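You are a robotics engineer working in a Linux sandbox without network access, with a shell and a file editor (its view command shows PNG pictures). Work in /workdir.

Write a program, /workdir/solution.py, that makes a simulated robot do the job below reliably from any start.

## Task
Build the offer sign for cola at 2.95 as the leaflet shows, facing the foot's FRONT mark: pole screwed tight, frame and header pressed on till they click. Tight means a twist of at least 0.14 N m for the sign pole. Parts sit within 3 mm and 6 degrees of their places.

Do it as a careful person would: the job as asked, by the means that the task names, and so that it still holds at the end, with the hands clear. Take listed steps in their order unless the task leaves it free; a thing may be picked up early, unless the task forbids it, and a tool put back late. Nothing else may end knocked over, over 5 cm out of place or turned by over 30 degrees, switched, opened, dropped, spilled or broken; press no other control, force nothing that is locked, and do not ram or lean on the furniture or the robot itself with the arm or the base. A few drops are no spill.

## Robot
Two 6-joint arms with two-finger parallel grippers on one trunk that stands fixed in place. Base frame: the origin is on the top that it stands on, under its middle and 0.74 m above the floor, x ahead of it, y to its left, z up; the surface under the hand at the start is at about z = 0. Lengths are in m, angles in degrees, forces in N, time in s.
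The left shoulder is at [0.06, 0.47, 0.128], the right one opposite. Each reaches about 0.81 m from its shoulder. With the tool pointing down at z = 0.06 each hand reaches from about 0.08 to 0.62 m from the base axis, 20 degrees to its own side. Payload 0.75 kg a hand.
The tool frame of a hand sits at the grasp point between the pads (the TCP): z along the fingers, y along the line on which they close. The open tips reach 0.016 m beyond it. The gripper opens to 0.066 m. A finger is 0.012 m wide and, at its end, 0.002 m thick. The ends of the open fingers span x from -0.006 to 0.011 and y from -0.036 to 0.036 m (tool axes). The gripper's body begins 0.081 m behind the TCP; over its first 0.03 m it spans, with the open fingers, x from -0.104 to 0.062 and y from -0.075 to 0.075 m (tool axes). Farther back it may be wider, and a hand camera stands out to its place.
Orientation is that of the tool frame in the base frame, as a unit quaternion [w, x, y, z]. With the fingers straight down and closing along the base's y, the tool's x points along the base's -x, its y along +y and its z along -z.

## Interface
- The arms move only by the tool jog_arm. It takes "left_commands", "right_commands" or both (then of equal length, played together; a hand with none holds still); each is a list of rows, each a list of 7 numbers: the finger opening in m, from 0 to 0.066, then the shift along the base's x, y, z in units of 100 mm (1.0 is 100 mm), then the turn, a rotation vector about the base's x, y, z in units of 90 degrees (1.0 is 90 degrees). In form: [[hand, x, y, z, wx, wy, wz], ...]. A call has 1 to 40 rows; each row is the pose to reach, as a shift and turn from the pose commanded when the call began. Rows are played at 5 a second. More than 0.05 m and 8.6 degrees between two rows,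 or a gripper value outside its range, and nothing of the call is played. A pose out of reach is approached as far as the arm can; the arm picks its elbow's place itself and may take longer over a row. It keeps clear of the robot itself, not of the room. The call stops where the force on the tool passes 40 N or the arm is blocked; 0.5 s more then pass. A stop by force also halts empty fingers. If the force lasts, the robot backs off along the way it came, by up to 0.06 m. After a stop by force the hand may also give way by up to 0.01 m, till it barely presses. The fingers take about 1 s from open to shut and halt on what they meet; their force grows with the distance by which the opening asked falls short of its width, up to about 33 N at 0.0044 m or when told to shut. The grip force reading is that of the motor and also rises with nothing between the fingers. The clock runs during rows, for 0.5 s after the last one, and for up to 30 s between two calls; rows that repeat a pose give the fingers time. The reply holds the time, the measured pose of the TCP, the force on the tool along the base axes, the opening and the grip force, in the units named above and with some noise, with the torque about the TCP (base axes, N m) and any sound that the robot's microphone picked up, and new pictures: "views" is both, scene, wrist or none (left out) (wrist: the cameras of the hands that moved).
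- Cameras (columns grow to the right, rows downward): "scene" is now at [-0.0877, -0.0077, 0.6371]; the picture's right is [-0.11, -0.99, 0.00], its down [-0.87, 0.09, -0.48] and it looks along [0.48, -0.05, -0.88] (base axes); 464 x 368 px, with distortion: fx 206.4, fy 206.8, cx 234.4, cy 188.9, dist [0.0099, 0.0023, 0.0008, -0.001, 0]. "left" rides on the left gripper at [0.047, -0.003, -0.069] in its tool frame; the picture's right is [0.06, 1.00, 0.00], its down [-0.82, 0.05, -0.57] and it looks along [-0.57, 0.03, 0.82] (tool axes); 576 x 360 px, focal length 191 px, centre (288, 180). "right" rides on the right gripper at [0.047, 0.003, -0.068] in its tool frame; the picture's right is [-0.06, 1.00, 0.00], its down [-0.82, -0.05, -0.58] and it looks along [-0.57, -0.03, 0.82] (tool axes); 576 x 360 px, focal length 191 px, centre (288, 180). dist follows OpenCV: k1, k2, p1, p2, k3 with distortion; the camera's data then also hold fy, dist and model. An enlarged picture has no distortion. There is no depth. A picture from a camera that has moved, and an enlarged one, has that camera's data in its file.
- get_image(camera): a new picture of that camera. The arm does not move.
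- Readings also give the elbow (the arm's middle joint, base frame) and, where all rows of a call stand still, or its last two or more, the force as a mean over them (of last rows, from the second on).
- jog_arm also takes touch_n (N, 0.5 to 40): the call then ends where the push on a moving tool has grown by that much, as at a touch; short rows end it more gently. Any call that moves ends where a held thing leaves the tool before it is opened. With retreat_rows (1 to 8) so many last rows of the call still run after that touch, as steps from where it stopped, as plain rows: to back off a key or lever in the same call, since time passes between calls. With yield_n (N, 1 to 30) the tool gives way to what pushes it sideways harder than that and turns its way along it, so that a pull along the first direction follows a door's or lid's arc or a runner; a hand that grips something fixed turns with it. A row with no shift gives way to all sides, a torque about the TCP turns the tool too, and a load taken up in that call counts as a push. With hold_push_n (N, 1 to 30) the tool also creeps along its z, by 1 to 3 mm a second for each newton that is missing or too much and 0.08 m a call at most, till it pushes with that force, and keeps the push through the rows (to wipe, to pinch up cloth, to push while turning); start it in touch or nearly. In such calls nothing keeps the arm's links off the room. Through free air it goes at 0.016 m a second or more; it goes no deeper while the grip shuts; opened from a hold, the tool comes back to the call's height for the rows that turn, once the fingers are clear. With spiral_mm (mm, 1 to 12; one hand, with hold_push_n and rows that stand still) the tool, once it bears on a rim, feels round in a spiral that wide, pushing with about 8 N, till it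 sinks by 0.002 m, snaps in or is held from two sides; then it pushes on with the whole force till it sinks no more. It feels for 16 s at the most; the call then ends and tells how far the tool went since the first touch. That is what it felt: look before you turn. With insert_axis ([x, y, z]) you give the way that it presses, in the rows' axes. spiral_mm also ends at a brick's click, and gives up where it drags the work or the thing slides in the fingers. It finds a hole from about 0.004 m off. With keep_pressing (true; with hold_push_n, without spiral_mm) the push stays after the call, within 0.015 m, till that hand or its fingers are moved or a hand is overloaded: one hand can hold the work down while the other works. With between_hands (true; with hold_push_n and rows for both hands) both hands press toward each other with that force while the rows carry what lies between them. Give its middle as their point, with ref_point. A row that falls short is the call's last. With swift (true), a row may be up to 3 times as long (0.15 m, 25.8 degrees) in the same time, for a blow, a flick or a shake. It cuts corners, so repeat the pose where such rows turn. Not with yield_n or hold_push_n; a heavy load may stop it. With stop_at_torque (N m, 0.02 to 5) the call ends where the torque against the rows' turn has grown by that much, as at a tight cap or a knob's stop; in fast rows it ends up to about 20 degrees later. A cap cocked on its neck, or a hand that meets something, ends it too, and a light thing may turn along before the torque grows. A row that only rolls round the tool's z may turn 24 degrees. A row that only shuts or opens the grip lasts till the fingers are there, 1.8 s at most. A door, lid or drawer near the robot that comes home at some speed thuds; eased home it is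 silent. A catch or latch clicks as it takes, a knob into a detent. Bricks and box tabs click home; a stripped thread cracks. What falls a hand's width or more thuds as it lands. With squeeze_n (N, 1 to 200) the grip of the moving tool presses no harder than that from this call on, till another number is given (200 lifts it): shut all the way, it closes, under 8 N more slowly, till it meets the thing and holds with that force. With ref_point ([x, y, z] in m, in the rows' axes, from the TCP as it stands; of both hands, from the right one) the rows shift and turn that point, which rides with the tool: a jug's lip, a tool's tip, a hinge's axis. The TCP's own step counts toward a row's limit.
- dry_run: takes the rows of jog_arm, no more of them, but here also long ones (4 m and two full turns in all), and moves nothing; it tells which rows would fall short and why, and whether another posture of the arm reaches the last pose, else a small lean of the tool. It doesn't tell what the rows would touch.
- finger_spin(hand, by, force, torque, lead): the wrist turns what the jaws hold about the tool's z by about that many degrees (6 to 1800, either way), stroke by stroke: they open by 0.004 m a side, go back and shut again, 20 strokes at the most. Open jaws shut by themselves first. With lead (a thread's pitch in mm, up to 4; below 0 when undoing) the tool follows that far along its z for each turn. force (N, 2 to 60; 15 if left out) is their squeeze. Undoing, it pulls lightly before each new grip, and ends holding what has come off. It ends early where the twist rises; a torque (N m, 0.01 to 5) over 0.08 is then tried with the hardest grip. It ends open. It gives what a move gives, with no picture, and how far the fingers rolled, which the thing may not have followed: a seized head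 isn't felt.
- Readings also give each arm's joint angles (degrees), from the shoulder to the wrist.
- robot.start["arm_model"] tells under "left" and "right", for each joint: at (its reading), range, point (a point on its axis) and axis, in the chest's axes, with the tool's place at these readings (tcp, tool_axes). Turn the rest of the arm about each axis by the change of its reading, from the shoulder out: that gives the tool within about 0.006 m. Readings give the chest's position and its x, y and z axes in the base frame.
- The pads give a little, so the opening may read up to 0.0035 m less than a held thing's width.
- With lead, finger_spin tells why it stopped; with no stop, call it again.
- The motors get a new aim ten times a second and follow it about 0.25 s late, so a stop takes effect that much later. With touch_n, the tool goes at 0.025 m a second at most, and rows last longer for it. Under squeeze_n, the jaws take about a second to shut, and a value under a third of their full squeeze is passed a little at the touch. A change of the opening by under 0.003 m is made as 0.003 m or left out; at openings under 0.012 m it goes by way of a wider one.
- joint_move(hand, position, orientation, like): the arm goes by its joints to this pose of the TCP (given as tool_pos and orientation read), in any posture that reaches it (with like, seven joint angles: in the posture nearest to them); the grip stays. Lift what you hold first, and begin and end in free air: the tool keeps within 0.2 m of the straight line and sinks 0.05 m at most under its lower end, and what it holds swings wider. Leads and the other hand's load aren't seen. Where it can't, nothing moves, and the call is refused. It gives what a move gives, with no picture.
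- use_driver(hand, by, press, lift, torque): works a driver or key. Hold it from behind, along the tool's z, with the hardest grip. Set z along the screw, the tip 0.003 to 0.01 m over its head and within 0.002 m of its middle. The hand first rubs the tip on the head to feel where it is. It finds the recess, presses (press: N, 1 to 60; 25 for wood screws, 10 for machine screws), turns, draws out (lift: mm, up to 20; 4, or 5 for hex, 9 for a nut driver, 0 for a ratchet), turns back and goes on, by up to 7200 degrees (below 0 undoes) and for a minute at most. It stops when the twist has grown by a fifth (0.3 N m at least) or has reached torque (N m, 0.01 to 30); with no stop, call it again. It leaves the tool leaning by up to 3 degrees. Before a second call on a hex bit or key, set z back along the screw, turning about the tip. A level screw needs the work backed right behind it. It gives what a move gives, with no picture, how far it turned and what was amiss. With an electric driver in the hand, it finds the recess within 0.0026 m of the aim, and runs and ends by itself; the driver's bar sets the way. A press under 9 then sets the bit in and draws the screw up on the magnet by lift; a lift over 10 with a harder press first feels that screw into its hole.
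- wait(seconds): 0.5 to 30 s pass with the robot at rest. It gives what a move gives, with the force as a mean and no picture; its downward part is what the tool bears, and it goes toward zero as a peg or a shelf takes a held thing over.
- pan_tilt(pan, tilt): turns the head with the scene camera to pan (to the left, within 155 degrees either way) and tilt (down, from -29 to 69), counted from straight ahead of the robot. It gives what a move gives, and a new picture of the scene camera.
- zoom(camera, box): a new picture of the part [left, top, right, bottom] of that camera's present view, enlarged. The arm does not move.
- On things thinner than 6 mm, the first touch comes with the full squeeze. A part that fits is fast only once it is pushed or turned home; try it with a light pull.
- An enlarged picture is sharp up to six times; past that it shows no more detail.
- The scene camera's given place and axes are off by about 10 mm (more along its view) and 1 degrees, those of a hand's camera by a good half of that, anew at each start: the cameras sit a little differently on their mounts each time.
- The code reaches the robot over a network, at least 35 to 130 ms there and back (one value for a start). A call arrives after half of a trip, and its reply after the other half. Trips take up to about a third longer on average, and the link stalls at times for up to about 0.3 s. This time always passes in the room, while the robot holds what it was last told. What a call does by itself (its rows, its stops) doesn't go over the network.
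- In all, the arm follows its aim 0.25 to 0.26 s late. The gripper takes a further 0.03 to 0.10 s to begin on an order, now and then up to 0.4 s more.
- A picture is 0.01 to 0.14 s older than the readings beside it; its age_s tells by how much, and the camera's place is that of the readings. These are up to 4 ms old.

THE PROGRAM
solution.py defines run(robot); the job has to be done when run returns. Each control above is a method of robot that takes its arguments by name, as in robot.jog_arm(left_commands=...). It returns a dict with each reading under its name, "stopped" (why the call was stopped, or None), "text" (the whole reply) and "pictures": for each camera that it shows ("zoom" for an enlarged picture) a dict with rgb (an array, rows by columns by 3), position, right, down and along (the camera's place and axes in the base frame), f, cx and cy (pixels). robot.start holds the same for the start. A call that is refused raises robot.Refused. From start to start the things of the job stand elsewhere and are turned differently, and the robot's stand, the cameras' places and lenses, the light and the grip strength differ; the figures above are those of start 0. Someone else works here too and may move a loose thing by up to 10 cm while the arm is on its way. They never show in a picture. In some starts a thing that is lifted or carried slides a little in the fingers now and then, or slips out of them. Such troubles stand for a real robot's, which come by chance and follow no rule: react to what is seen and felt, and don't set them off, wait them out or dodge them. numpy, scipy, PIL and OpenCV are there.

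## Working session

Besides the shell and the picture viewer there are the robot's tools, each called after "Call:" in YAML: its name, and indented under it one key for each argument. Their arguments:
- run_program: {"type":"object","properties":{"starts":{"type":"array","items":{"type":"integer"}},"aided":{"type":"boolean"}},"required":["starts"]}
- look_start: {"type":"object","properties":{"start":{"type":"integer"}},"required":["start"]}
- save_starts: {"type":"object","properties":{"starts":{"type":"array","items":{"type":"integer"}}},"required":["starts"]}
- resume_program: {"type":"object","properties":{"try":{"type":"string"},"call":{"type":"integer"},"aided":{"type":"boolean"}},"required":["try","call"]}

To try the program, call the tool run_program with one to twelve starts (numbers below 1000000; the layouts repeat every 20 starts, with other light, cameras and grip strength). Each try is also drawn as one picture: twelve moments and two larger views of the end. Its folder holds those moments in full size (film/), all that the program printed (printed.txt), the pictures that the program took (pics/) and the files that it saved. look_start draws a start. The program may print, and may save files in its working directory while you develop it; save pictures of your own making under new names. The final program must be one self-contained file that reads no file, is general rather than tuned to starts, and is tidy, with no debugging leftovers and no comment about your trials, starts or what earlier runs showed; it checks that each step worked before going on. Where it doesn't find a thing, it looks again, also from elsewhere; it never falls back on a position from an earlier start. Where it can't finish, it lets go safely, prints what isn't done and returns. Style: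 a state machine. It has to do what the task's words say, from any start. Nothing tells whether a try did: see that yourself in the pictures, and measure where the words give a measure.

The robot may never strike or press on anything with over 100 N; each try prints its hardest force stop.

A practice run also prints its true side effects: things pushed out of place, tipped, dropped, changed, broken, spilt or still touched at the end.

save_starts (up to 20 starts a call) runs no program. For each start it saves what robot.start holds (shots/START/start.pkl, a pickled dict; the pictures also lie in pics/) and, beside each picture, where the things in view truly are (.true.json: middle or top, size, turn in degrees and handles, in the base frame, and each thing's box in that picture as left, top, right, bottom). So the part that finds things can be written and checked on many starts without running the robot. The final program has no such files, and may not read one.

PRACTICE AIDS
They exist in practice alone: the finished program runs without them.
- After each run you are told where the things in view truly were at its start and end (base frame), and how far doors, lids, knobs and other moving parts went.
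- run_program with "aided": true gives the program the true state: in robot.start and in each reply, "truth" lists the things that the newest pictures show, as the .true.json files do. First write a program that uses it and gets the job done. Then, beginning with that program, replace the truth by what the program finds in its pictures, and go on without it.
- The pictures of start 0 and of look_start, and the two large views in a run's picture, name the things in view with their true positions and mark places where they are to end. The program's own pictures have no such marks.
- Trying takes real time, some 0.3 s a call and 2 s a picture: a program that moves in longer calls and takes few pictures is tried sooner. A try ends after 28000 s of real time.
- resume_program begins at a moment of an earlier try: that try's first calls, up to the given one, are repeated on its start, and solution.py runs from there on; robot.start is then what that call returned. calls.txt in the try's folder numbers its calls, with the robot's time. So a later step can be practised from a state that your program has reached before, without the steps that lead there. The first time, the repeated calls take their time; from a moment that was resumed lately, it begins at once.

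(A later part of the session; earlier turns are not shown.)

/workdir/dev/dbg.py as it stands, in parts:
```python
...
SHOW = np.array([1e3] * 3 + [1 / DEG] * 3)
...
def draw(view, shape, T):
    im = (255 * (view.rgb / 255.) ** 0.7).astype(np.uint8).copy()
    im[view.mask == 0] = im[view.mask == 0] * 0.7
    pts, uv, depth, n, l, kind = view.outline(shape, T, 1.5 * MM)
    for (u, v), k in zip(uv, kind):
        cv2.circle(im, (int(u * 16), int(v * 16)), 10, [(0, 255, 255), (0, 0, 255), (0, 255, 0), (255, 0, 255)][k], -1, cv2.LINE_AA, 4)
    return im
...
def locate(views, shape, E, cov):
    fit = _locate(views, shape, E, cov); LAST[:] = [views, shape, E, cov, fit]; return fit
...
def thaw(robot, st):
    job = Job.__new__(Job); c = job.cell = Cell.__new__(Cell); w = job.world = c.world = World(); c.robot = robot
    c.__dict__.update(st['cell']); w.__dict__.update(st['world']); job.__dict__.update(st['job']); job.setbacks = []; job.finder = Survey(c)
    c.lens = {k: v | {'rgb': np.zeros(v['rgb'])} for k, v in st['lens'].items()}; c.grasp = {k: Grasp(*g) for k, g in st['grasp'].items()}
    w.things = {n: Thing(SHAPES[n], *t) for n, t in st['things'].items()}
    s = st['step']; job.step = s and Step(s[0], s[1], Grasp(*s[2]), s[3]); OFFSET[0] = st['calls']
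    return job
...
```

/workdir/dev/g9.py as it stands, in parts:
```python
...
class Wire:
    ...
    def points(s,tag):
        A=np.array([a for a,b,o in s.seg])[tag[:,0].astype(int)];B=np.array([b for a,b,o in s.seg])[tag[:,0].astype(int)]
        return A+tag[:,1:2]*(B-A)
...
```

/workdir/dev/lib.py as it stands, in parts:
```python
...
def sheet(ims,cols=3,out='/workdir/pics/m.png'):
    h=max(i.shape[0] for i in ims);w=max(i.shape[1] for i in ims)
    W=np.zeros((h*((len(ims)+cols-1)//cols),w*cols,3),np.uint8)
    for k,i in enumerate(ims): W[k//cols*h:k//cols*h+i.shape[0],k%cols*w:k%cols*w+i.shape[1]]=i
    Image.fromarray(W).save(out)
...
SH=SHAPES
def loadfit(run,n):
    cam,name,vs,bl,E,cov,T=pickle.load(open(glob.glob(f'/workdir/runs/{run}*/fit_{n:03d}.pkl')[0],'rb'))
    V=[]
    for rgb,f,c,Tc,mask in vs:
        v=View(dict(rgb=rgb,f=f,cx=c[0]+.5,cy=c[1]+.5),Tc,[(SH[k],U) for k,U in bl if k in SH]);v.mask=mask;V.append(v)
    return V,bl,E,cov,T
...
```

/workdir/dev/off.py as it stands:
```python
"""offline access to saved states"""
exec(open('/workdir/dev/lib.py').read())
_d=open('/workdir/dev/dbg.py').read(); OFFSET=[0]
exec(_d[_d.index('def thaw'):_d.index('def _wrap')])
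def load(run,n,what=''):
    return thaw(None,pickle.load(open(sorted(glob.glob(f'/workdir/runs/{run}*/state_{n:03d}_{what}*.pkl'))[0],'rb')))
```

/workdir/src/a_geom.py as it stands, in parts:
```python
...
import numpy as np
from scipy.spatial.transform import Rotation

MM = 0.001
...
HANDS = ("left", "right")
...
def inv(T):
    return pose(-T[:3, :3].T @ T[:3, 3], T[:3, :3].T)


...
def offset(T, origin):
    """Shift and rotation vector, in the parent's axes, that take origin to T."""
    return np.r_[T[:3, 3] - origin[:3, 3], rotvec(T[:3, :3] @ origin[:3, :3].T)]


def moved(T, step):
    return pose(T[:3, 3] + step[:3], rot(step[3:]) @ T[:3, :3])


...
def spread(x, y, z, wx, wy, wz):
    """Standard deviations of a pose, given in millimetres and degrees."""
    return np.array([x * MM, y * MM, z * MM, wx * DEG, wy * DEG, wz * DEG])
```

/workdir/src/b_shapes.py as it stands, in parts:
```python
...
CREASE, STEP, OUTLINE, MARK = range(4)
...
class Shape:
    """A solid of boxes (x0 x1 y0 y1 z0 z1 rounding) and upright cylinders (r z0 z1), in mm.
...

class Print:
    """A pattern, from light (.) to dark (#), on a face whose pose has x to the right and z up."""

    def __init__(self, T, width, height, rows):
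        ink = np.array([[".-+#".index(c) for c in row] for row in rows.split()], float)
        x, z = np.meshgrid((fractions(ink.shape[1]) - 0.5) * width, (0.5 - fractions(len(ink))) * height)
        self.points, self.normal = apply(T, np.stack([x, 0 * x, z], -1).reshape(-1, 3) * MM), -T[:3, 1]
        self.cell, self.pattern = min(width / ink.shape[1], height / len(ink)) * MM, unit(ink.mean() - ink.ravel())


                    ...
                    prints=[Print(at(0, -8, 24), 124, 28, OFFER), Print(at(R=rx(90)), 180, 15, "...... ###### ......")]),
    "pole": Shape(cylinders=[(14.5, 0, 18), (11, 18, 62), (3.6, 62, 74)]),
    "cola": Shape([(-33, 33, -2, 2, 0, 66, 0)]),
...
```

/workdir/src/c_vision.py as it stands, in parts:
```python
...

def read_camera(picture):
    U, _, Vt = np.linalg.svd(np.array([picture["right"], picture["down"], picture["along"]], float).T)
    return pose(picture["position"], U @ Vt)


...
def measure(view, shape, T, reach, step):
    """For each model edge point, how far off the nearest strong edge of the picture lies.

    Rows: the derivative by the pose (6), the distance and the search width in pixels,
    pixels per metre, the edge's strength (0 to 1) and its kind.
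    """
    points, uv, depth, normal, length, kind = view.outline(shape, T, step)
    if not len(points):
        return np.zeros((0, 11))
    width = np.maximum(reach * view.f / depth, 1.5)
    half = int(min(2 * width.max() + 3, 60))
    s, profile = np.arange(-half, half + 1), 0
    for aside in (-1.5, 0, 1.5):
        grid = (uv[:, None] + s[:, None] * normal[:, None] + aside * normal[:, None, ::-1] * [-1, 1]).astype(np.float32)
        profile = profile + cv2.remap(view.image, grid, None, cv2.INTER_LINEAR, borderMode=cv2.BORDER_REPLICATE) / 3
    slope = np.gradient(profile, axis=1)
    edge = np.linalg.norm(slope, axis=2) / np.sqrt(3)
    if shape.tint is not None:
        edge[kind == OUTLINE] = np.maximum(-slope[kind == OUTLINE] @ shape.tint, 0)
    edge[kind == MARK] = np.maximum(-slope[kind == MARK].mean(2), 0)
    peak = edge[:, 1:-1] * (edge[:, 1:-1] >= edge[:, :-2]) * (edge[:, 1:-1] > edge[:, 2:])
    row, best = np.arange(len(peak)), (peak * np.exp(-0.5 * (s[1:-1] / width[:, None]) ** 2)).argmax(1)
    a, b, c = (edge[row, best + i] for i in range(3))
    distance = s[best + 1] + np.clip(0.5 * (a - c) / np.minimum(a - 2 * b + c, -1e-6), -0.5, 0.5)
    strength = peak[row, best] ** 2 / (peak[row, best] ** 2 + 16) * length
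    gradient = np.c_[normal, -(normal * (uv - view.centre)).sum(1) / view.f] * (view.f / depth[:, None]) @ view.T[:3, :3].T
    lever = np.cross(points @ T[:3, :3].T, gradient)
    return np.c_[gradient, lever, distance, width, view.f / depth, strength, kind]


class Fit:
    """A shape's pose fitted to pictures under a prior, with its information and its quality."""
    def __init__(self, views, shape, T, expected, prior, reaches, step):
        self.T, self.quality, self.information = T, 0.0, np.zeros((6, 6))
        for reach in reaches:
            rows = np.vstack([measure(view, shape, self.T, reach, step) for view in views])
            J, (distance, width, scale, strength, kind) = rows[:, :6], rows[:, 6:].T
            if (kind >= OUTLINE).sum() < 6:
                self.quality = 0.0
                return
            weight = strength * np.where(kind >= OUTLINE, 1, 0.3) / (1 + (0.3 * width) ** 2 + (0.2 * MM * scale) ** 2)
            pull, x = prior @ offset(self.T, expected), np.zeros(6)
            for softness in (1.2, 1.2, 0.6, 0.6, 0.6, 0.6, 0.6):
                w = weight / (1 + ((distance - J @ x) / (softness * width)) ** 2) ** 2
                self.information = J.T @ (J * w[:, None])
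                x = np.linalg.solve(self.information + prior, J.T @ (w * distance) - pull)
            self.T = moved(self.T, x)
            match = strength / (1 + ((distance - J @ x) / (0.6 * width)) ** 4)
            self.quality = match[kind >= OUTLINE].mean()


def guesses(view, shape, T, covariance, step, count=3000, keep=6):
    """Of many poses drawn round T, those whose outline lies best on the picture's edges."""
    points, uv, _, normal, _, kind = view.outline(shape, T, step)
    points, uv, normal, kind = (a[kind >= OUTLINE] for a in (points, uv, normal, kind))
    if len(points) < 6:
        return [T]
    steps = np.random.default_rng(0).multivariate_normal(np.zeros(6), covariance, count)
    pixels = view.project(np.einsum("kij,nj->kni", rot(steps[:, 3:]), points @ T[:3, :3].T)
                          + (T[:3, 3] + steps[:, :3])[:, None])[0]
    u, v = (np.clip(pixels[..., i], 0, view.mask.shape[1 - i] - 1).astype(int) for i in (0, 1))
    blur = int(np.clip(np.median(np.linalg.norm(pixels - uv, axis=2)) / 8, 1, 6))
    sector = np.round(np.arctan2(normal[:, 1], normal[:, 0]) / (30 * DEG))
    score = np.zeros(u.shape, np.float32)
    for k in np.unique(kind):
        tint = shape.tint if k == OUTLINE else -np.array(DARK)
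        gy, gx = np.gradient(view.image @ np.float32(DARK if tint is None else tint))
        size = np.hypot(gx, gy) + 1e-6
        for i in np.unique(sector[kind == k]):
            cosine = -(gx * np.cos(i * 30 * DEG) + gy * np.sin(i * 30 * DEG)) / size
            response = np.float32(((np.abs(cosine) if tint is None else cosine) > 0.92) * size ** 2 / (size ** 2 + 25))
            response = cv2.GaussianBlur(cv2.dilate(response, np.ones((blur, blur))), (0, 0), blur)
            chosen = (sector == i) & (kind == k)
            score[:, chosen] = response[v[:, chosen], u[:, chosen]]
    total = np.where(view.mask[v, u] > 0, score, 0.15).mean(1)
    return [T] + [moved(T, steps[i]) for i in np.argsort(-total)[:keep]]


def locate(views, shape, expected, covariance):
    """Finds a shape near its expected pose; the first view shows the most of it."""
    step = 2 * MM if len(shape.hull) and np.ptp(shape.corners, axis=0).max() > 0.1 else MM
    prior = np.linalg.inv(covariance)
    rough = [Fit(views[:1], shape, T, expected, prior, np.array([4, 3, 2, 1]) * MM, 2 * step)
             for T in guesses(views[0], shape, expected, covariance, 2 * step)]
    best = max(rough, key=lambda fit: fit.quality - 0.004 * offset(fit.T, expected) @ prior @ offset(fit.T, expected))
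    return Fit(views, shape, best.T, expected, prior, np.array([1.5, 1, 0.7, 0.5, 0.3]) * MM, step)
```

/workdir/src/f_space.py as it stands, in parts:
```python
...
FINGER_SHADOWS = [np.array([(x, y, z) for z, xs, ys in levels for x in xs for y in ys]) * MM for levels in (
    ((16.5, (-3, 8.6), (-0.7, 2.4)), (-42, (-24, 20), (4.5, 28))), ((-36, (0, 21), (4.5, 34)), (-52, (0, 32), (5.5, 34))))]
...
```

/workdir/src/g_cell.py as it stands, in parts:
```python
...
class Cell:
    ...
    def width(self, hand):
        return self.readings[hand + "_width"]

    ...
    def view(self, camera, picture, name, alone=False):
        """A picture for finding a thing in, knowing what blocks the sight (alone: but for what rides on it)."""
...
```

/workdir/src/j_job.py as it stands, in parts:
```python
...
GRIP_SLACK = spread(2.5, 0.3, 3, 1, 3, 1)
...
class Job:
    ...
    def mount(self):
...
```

View /workdir/pics/m1.png

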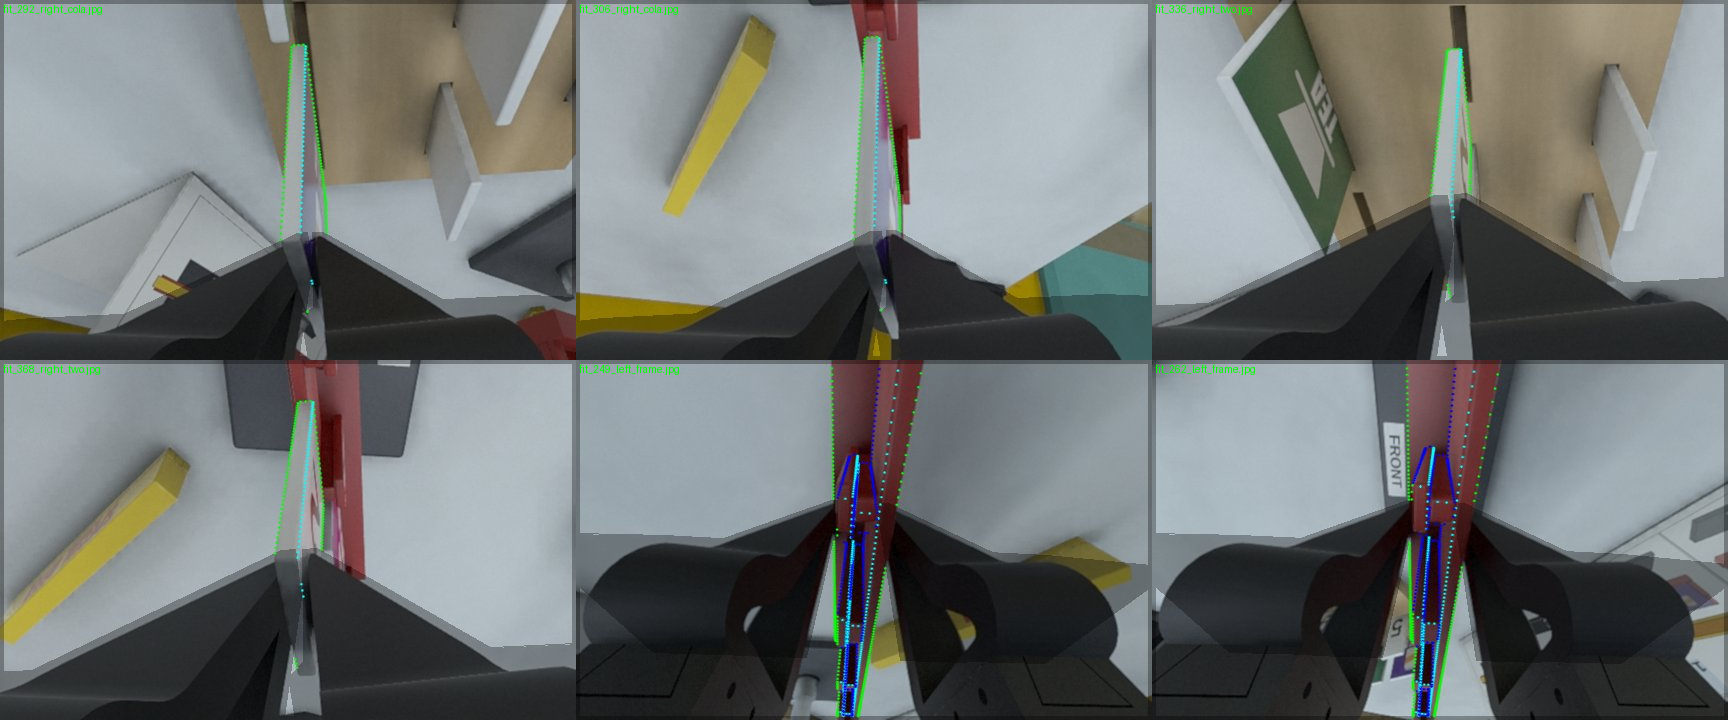

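View /workdir/pics/m.png

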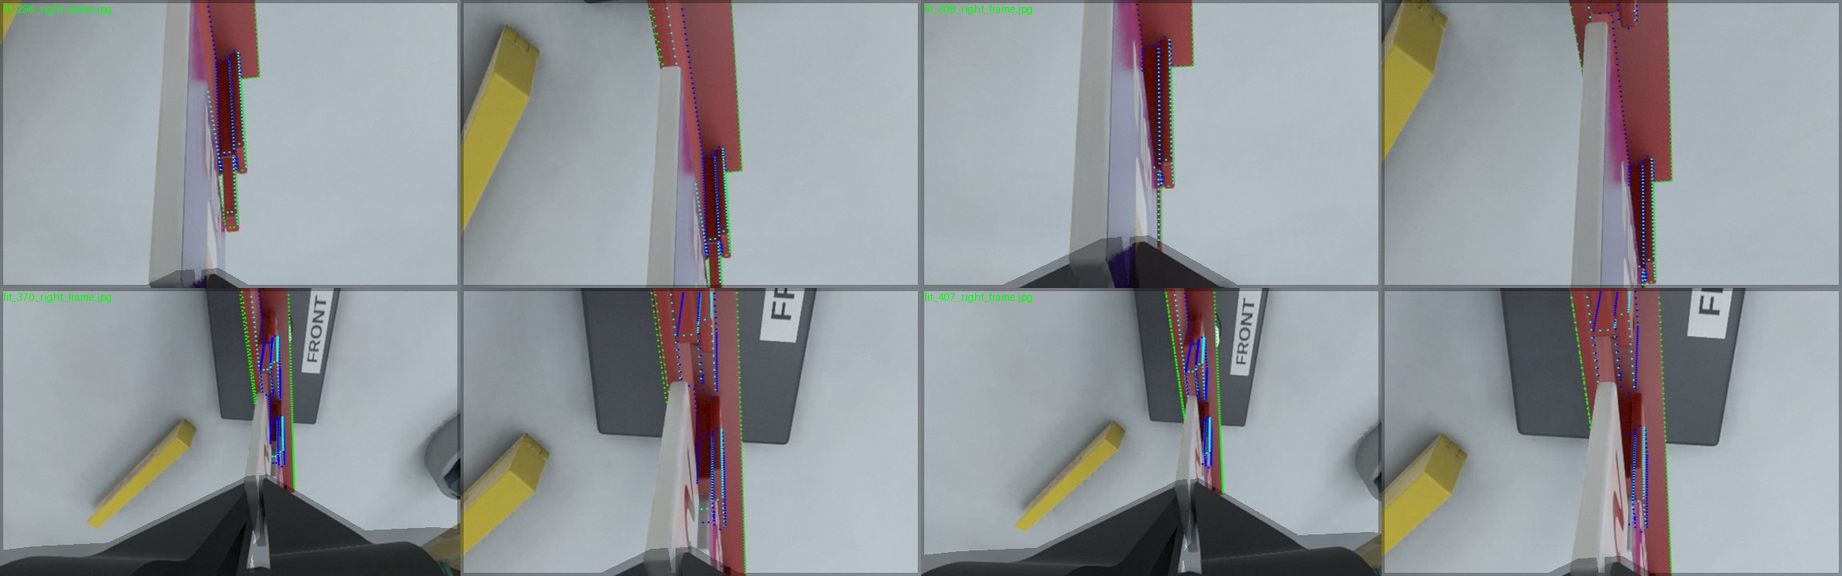

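```bash
cd /workdir && grep -n "out of reach" runs/021_start13/printed.txt | cut -c1-420; sed -n '335,339p' runs/021_start13/calls.txt | cut -c1-300; python3 - <<'E'
import json,glob
for s in range(20):
    d=json.load(open(f'shots/{s}/pics/000_scene.true.json'))
    t={x['name']:x for x in d['things']}
    print(s,*[(n.split()[-1],[round(v*1000) for v in t[n]['centre'][:2]],t[n]['yaw']) for n in ('sign foot','tile holder','leaflet')])
E
cat dev/t_plan.py
```

```text
270:    #337 jog_arm t=587.0 stopped=None | right hand out of reach, approached as far as the arm can: row 34 (row 34: the arm can't take that pose from this posture; short by 0.009 m and 2.0 degrees)
335 577.9 s jog_arm
336 578.0 s zoom
337 587.0 s jog_arm
338 593.3 s jog_arm
339 593.4 s zoom
0 ('foot', [262, -74], 81.0) ('holder', [244, -307], -126.0) ('leaflet', [615, -93], -96.0)
1 ('foot', [175, 51], 173.0) ('holder', [198, -163], -69.0) ('leaflet', [527, -28], -84.0)
2 ('foot', [125, 43], 82.0) ('holder', [260, -264], -87.0) ('leaflet', [540, 53], -91.0)
3 ('foot', [263, -104], -92.0) ('holder', [338, -330], -66.0) ('leaflet', [595, -153], -90.0)
4 ('foot', [222, 62], -104.0) ('holder', [225, -225], -66.0) ('leaflet', [567, 152], -97.0)
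5 ('foot', [357, 14], -72.0) ('holder', [353, -225], -89.0) ('leaflet', [666, -49], -98.0)
exec(open('/workdir/dev/t_survey.py').read().replace("if __name__=='__main__':","if 0:"))
def desc(g):
    p=apply(g.T,[.002,0,.008])*1e3; z=g.T[:3,2]; return f"{p[0]:.0f},{p[1]:.0f},{p[2]:.0f}/{np.arccos(-z[2])/DEG:.0f}"
for i in map(int,sys.argv[1:]):
    c=restored(i); w=c.world; w.things.pop('pole',None); Survey(c).find_part('scene','pole'); print('==',i,end=' ')
    for name,seat in SEATS.items():
        t0=time.time(); out=[]
        try:
            while True:
                P=Planner(c,name); s=P.next_step()
                if s.state=='mount':
                    T=w.place(seat.parent)@s.T@s.grasp.T
                    out.append('mount c%.1f'%P.mounting(s.hand,s.grasp)[0]+(str((joints_for(s.hand,T)/DEG).round()) if ease(joints_for(s.hand,T))<12 else '')); break
                out.append(f'{s.state} {s.hand[0]} {desc(s.grasp)}'+(' c%.1f'%P.pick_cost(s.hand,s.grasp) if s.state=='pick' else ''))
                c.grasp[s.hand]=s.grasp; w.put(name,SHAPES[name],s.hand,inv(s.grasp.T),spread(1,1,1,1,1,1))
        except Trouble as e: out.append('FAILED')
        w.put(name,SHAPES[name],seat.parent,seat.T,spread(1,1,1,1,1,1))
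        print(name,' '.join(out).replace('hand_over','HO').replace('pick ','').replace('mount','M'),end='; ' if name!='header' else '\n')Traceback (most recent call last):
  File "<stdin>", line 5, in <module>
KeyError: 'leaflet'
```

```bash
cd /workdir && grep -l "spiral" dev/*.py dev/src_v1/* runs/*/printed.txt runs/*/solution.py 2>/dev/null; grep -h -i "spiral\|felt\|since the first touch" runs/0*/printed.txt | cut -c1-420 | head -20; python3 - <<'E'
import json,glob
for s in range(20):
    d=json.load(open(f'shots/{s}/pics/000_scene.true.json'))
    t={x['name']:x for x in d['things']}
    print(s,*[(n.split()[-1],[round(v*1000) for v in t[n]['centre'][:2]],t[n]['yaw']) for n in ('sign foot','tile holder')])
E
```

```text
dev/p2.py
dev/p6.py
runs/011_start13/printed.txt
runs/015_start13/printed.txt
runs/011_start13/solution.py
runs/015_start13/solution.py
  #14 jog_arm t=60.4 stopped=None | the left tool went since the first touch: [-0.0008, 0.0017, -0.001]
spiral #14 t=60.4 left tool [261.62   4.33  69.31] lag [0. 0. 0. 0. 0. 0.] F [-10.8, 14.0, 12.9] M [0.0, -0.12, -0.01] w 0.0208 30.6
  #6 jog_arm t=241.7 stopped=None | the left tool went since the first touch: [-0.0011, 0.0022, -0.0003]
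spiral #6 t=241.7 left tool [258.35   1.67 100.71] lag [0. 0. 0. 0. 0. 0.] F [-9.2, 11.6, 9.8] M [-0.08, -0.27, 0.03] w 0.0237 30.2
0 ('foot', [262, -74], 81.0) ('holder', [244, -307], -126.0)
1 ('foot', [175, 51], 173.0) ('holder', [198, -163], -69.0)
2 ('foot', [125, 43], 82.0) ('holder', [260, -264], -87.0)
3 ('foot', [263, -104], -92.0) ('holder', [338, -330], -66.0)
4 ('foot', [222, 62], -104.0) ('holder', [225, -225], -66.0)
5 ('foot', [357, 14], -72.0) ('holder', [353, -225], -89.0)
6 ('foot', [190, -124], -175.0) ('holder', [274, -359], -111.0)
7 ('foot', [322, -61], 36.0) ('holder', [393, -277], -110.0)
8 ('foot', [232, -95], 167.0) ('holder', [344, -373], -108.0)
9 ('foot', [197, 38], -38.0) ('holder', [243, -222], -82.0)
10 ('foot', [170, -27], 57.0) ('holder', [97, -274], -99.0)
11 ('foot', [322, -21], -115.0) ('holder', [328, -282], -98.0)
12 ('foot', [181, -11], -36.0) ('holder', [121, -245], -101.0)
13 ('foot', [263, 2], -63.0) ('holder', [285, -244], -122.0)
14 ('foot', [215, 29], -169.0) ('holder', [220, -214], -102.0)
15 ('foot', [213, 31], 69.0) ('holder', [281, -195], -59.0)
16 ('foot', [192, 52], 172.0) ('holder', [190, -189], -105.0)
17 ('foot', [264, -149], -12.0) ('holder', [296, -359], -113.0)
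18 ('foot', [159, 61], -104.0) ('holder', [222, -144], -96.0)
19 ('foot', [314, -11], 15.0) ('holder', [360, -258], -87.0)
```

```bash
cd /workdir && cp -r src dev/src_v2 && cat > dev/bench.py <<'E'
"""regression of the fitter on saved fits"""
exec(open('/workdir/dev/off.py').read())
import re,os
from scipy.spatial import ConvexHull
def state_before(run,n):
    fs=sorted(glob.glob(f'/workdir/runs/{run}*/state_*.pkl')); f=[f for f in fs if int(re.search(r'state_(\d+)',f)[1])<=n][-1]
    return thaw(None,pickle.load(open(f,'rb')))
def state_after(run,n):
    fs=sorted(glob.glob(f'/workdir/runs/{run}*/state_*.pkl')); f=[f for f in fs if int(re.search(r'state_(\d+)',f)[1])>=n][0]
    return thaw(None,pickle.load(open(f,'rb')))
def case(run,n,held=None):
    V,bl,E,cov,T=loadfit(run,n); cam,name=pickle.load(open(glob.glob(f'/workdir/runs/{run}*/fit_{n:03d}.pkl')[0],'rb'))[:2]
    tool=None
    if cam in HANDS:
        j=state_after(run,n); w=j.world; C=j.cell.nominal[cam]@moved(np.eye(4),w.x[w.mount[cam]]); tool=V[0].T@inv(C)
        if held:
            for v in V:
                v.mask[4:-4,4:-4]=1; v.blockers=list(v.blockers)+[(Convex((s+[0,held/2,0])*[1,side,1]),tool) for s in FINGER_SHADOWS for side in (-1,1)]
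    return V,name,E,cov,T,tool
E
python3 - <<'E'
import re
s=open('/workdir/src/b_shapes.py').read()
s=s.replace('''class Print:''','''class Convex:
    """The convex solid round some points."""

    def __init__(self, points):
        self.planes = ConvexHull(points).equations

    def first_hit(self, eye, points):
        slope = (points - eye) @ self.planes[:, :3].T + 1e-12
        crossing = -(self.planes @ np.r_[eye, 1]) / slope
        enter, leave = np.where(slope < 0, crossing, 0).max(1), np.where(slope > 0, crossing, np.inf).min(1)
        return np.where(enter < leave, enter, np.inf)


class Print:''')
s=s.replace('Shape(cylinders=[(14.5, 0, 18), (11, 18, 62), (3.6, 62, 74)])','Shape(cylinders=[(14.5, 0, 18), (11, 18, 61.8), (3.6, 61.8, 72.8), (2.6, 72.8, 74)])')
open('/workdir/src/b_shapes.py','w').write(s)
s=open('/workdir/src/a_geom.py').read()
s=s.replace('from scipy.spatial.transform','from scipy.spatial import ConvexHull\nfrom scipy.spatial.transform')
open('/workdir/src/a_geom.py','w').write(s)
E
cat > /tmp/b1.py <<'E'
exec(open('/workdir/dev/bench.py').read())
ims=[]
for n,h in ((44,.0208),(48,.0208),(165,.0208),(306,.0029),(368,.0029),(262,.0237)):
    V,name,E,cov,T,tool=case('021',n,h); fit=locate(V,SH[name],E,cov); print(n,name,fit.quality,offset(inv(tool)@fit.T,inv(tool)@T)*SHOW)
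    ims.append(draw(V[0],[(SH[name],fit.T)],2,(150,0,430,360)))
sheet(ims,3)
E
python3 /tmp/b1.py
```

```text
44 pole 0.38818200697135485 [ 0.031 -0.001  0.794  0.041  1.429 -0.002]
48 pole 0.20641897918360874 [ 0.303  0.064 -1.014  0.218  0.268  0.093]
165 pole 0.49765719551616766 [-0.463 -0.06  -0.289  0.323 -2.23  -0.099]
306 cola 0.5380233697626766 [ 0.077  0.027 -0.311 -0.054  0.381  0.059]
368 two 0.5668028904955519 [-0.002  0.001 -0.02   0.022 -0.085  0.013]
262 frame 0.4333982617552256 [-0.069 -0.008  0.078  0.038  0.065  0.001]
```

View /workdir/pics/m.png

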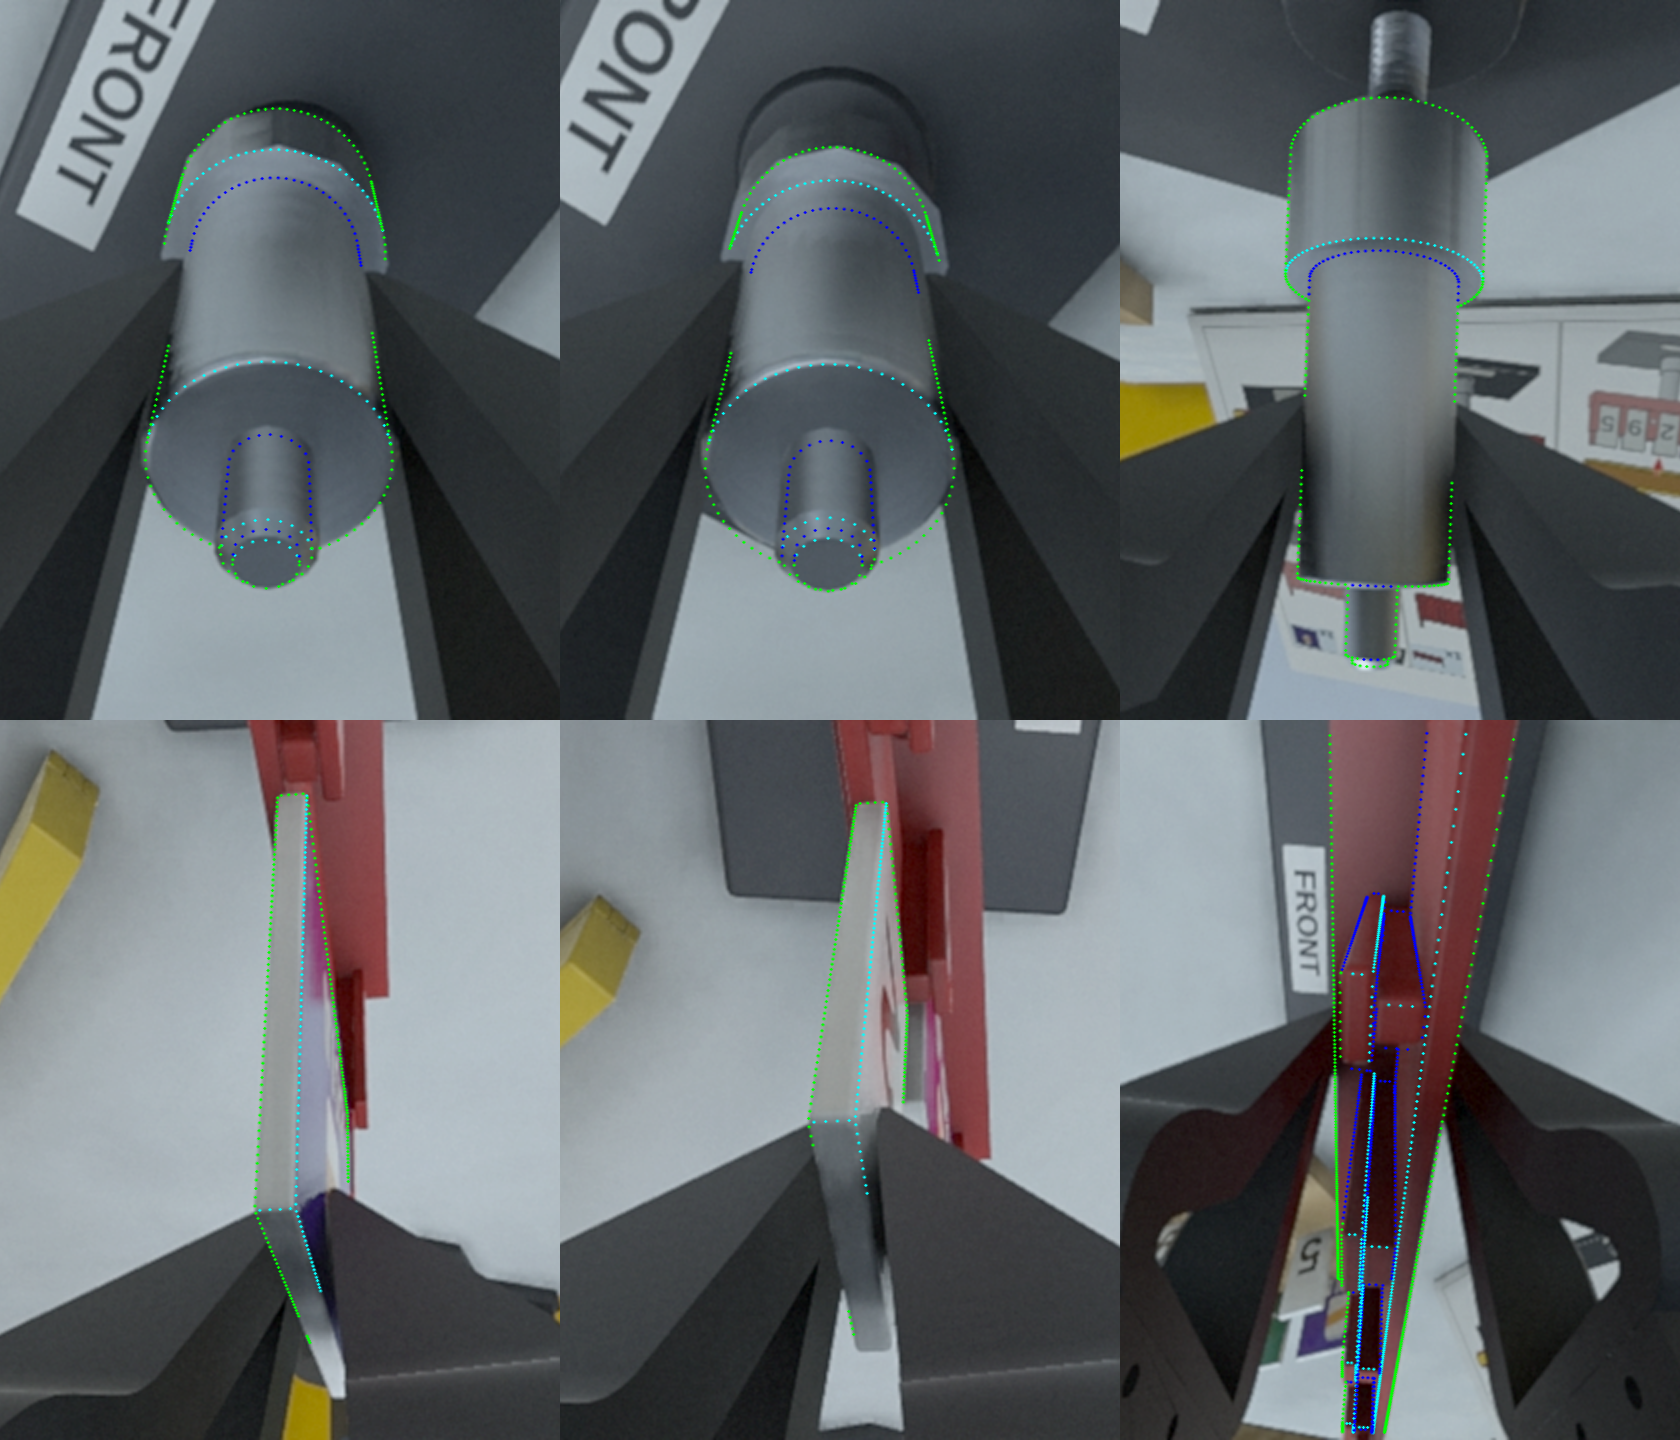

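```bash
cd /workdir && python3 - <<'E'
s=open('/workdir/src/c_vision.py').read()
a=s.index('    width = np.maximum(reach * view.f / depth, 1.5)'); b=s.index('    gradient = np.c_[normal')
s=s[:a]+'''    width = np.maximum(reach * view.f / depth, 1.5)
    half = int(min(2 * width.max() + 6, 60))
    s, profile = np.arange(-half, half + 1), 0
    for aside in ASIDE:
        grid = (uv[:, None] + s[:, None] * normal[:, None] + aside * normal[:, None, ::-1] * [-1, 1]).astype(np.float32)
        profile = profile + cv2.remap(view.image, grid, None, cv2.INTER_LINEAR, borderMode=cv2.BORDER_REPLICATE) / len(ASIDE)
    slope = np.gradient(profile, axis=1)
    edge = np.linalg.norm(slope, axis=2) / np.sqrt(3)
    if shape.tint is not None:
        edge[kind == OUTLINE] = np.maximum(-slope[kind == OUTLINE] @ shape.tint, 0)
    edge[kind == MARK] = np.maximum(-slope[kind == MARK].mean(2), 0)
    middle = edge[:, 3:-3]
    peak = np.maximum(middle - np.minimum(edge[:, :-6], edge[:, 6:]), 0) * (middle >= edge[:, 2:-4]) * (middle > edge[:, 4:-2])
    power = peak ** 2 / (peak ** 2 + KNEE[shape.tint is None] ** 2)
    row, best = np.arange(len(peak)), (power * peak ** BOOST * np.exp(-0.5 * (s[3:-3] / width[:, None]) ** 2)).argmax(1)
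    a, b, c = (edge[row, best + i] for i in (2, 3, 4))
    distance = s[best + 3] + np.clip(0.5 * (a - c) / np.minimum(a - 2 * b + c, -1e-6), -0.5, 0.5)
    strength = power[row, best] * length
'''+s[b:]
s=s.replace('def read_camera','ASIDE, KNEE, BOOST = (-2, 0, 2), (3, 1.5), 0.25\n\n\ndef read_camera')
s=s.replace('''            if (kind >= OUTLINE).sum() < 6:
                self.quality = 0.0
                return
            weight = strength * np.where(kind >= OUTLINE, 1, 0.3) /''','''            main = (kind >= OUTLINE) | (shape.tint is None)
            if main.sum() < 6:
                self.quality = 0.0
                return
            weight = strength * np.where(main, 1, 0.3) /''').replace('self.quality = match[kind >= OUTLINE].mean()','self.quality = match[main].mean()')
s=s.replace('''    points, uv, normal, kind = (a[kind >= OUTLINE] for a in (points, uv, normal, kind))''','''    points, uv, normal, kind = (a[(kind >= OUTLINE) | (shape.tint is None)] for a in (points, uv, normal, np.maximum(kind, OUTLINE)))''')
a=s.index('    rough = [Fit(')
s=s[:a]+'''
    def merit(fit):
        return fit.quality - 0.004 * offset(fit.T, expected) @ prior @ offset(fit.T, expected)

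    starts = guesses(views[0], shape, expected, covariance, 2 * step)
    rough = [Fit(views[:1], shape, T, expected, prior, np.array(reaches) * MM, 2 * step)
             for poses, reaches in ((starts[:3], (4, 3, 2, 1, 0.5)), (starts, (1.5, 1, 0.5))) for T in poses]
    return max((Fit(views, shape, fit.T, expected, prior, np.array([0.7, 0.5, 0.3]) * MM, step)
                for fit in sorted(rough, key=merit)[-2:]), key=merit)
'''
open('/workdir/src/c_vision.py','w').write(s)
s=open('/workdir/dev/bench.py').read()
s=s.replace("(s+[0,held/2,0])","(s+[0,held/2+.001,0])")
open('/workdir/dev/bench.py','w').write(s)
E
cat > /tmp/b2.py <<'E'
exec(open('/workdir/dev/bench.py').read())
for a in sys.argv[1:]: exec(a)
for ns,h in (((42,44,48,52,57,64,67,70,74,81,85,89,92),.022),((157,159,165,168,171),.022),((249,251,257,262,266),.024),((292,294,301,306,310),.004),((336,339,346,354,361,368,375,382,391,398,405,412,421,428),.004)):
    ref=None
    for n in ns:
        V,name,E,cov,T,tool=case('021',n,h)
        if ref is None:
            ref=inv(tool)@E; R=np.kron(np.eye(2),tool[:3,:3]); print(name)
        Ee=tool@ref; R=np.kron(np.eye(2),Ee[:3,:3]); 
        Rt=np.kron(np.eye(2),tool[:3,:3]); A=np.eye(6); r=Ee[:3,3]-tool[:3,3]; A[:3,3:]=-np.cross(np.eye(3),r)
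        cov=A@Rt@np.diag(GRIP_SLACK**2)@Rt.T@A.T+np.diag(spread(.2,.2,.2,.1,.1,.1)**2)
        t0=time.time(); fit=locate(V,SH[name],Ee,cov); G=inv(tool)@fit.T
        sd=np.sqrt(np.diag(Rt.T@np.linalg.inv(np.linalg.inv(cov)+fit.information)@Rt))
        print(' ',n,'%.2f'%fit.quality,(offset(G,ref)*SHOW).round(1),(sd*SHOW).round(1),'%.1fs'%(time.time()-t0))
E
export OMP_NUM_THREADS=1 OPENBLAS_NUM_THREADS=1; python3 /tmp/b2.py
```

```text
pole
  42 0.42 [-0.1  0.5 -4.1 -0.4 -0.5  0.1] [0.1 0.1 0.3 0.1 0.2 1. ] 0.3s
  44 0.39 [-0.4  0.6 -3.4 -0.6 -0.2  0. ] [0.1 0.1 0.3 0.1 0.2 1. ] 0.3s
  48 0.36 [-0.3  0.5 -2.9 -0.4  0.4  0. ] [0.1 0.1 0.3 0.1 0.2 1. ] 0.3s
  52 0.37 [-0.3  0.6 -2.8 -0.5  0.4  0. ] [0.1 0.1 0.2 0.1 0.2 1. ] 0.3s
  57 0.39 [-0.   0.4 -2.8 -0.3  0.7  0. ] [0.1 0.1 0.2 0.1 0.1 1. ] 0.3s
  64 0.37 [ 0.2  0.5 -3.4 -0.4  0.8  0. ] [0.1 0.1 0.3 0.1 0.2 1. ] 0.3s
  67 0.38 [ 0.2  0.5 -3.5 -0.4  0.8  0. ] [0.1 0.1 0.2 0.1 0.2 1. ] 0.3s
  70 0.37 [-0.   0.6 -3.9 -0.6 -0.   0. ] [0.1 0.1 0.2 0.1 0.2 1. ] 0.3s
  74 0.38 [ 0.2  0.5 -3.2 -0.3  1.   0. ] [0.1 0.1 0.2 0.1 0.2 1. ] 0.3s
  81 0.37 [-0.6  0.5 -3.5 -0.4 -0.3  0. ] [0.1 0.1 0.2 0.1 0.2 1. ] 0.3s
  85 0.38 [-0.6  0.4 -3.6 -0.1 -0.4  0.1] [0.1 0.1 0.2 0.1 0.2 1. ] 0.3s
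  89 0.35 [-1.8  0.3 -3.9  0.  -2.5  0.2] [0.1 0.1 0.2 0.1 0.2 1. ] 0.3s
  92 0.39 [-1.8  0.3 -3.5 -0.  -2.2  0.1] [0.1 0.1 0.2 0.1 0.1 1. ] 0.3s
pole
  157 0.55 [ 0.1 -0.3 -0.5  0.2  0.2 -0.4] [0.1 0.1 0.2 0.8 0.4 0.5] 0.2s
  159 0.59 [ 0.3 -0.3 -0.7  0.2 -0.  -0.4] [0.1 0.1 0.2 0.8 0.4 0.5] 0.2s
  165 0.55 [-2.6 -0.8  2.9  0.7 -7.1 -0.9] [0.1 0.1 0.2 0.8 0.4 0.6] 0.2s
  168 0.55 [-3.  -0.8  3.5  0.7 -8.  -0.9] [0.1 0.1 0.2 0.8 0.4 0.6] 0.2s
  171 0.56 [-3.1 -0.8  3.4  0.7 -8.  -0.9] [0.1 0.1 0.2 0.8 0.4 0.6] 0.2s
frame
  249 0.49 [ 0.7  0.3  0.2 -0.7 -1.1  0.1] [1.1 0.1 0.4 0.2 0.3 0.1] 0.3s
  251 0.48 [ 0.1  0.1  0.2 -0.5 -0.8  0.1] [0.7 0.1 0.4 0.2 0.3 0.1] 0.3s
  257 0.46 [ 0.6  0.1 -0.1 -0.5 -0.5  0.1] [0.7 0.1 0.4 0.2 0.3 0.1] 0.3s
  262 0.46 [ 0.6  0.1 -0.2 -0.5 -0.6  0.1] [0.7 0.1 0.4 0.2 0.3 0.1] 0.3s
  266 0.47 [ 0.6  0.  -0.1 -0.5 -0.6  0.1] [0.7 0.1 0.4 0.2 0.3 0.1] 0.3s
cola
  292 0.54 [-6.3 -0.3 -1.8  0.1 -0.4  0. ] [0.2 0.1 0.6 0.1 0.4 0.1] 0.2s
  294 0.50 [-6.6 -0.1 -2.2  0.1 -0.6  0.2] [0.2 0.1 0.5 0.1 0.3 0.1] 0.2s
  301 0.50 [-5.3  0.1 -3.1 -0.1  1.   0.2] [0.2 0.1 0.4 0.1 0.3 0.1] 0.2s
  306 0.51 [-5.4 -0.  -3.2  0.   1.   0.2] [0.2 0.1 0.4 0.1 0.3 0.1] 0.2s
  310 0.51 [-5.4  0.  -3.2 -0.   0.9  0.1] [0.2 0.1 0.4 0.1 0.2 0.1] 0.2s
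two
  336 0.53 [-0.1 -0.   0.9 -0.1  0.9  0.1] [0.2 0.1 0.4 0.1 0.3 0.2] 0.2s
  339 0.51 [-0.2  0.2  1.  -0.4  1.   0. ] [0.2 0.1 0.4 0.1 0.3 0.2] 0.2s
  346 0.53 [-0.2  0.2  1.  -0.4  0.9 -0. ] [0.2 0.1 0.4 0.1 0.3 0.2] 0.2s
  354 0.48 [-2.8  0.3  0.1 -0.4 -1.7 -0. ] [0.2 0.1 0.4 0.1 0.2 0.2] 0.2s
  361 0.49 [-2.9  0.3  0.2 -0.4 -2.  -0. ] [0.2 0.1 0.4 0.1 0.3 0.2] 0.2s
  368 0.49 [-3.2  0.7 -0.  -0.8 -2.1  0.2] [0.2 0.1 0.4 0.1 0.2 0.2] 0.2s
  375 0.49 [-3.3  0.4 -0.1 -0.5 -2.3  0.1] [0.2 0.1 0.4 0.1 0.2 0.2] 0.2s
  382 0.50 [-3.5  1.6 -0.3 -1.7 -2.6  0.1] [0.2 0.1 0.4 0.1 0.3 0.2] 0.2s
  391 0.47 [-3.8  0.1  0.  -0.2 -2.6  0.2] [0.2 0.1 0.4 0.1 0.2 0.2] 0.2s
  398 0.49 [-3.8  0.5  0.  -0.7 -2.6  0. ] [0.2 0.1 0.4 0.1 0.2 0.2] 0.2s
  405 0.50 [-3.8  0.4  0.  -0.5 -2.6  0.1] [0.2 0.1 0.4 0.1 0.2 0.2] 0.2s
  412 0.50 [-3.8  0.5 -0.1 -0.6 -2.7  0.1] [0.2 0.1 0.4 0.1 0.2 0.2] 0.2s
  421 0.50 [-4.3  1.1 -0.4 -1.3 -3.2 -0.1] [0.2 0.1 0.4 0.1 0.2 0.2] 0.2s
  428 0.49 [-4.1  1.4 -0.7 -1.6 -2.9 -0. ] [0.3 0.1 0.4 0.1 0.2 0.2] 0.2s
```

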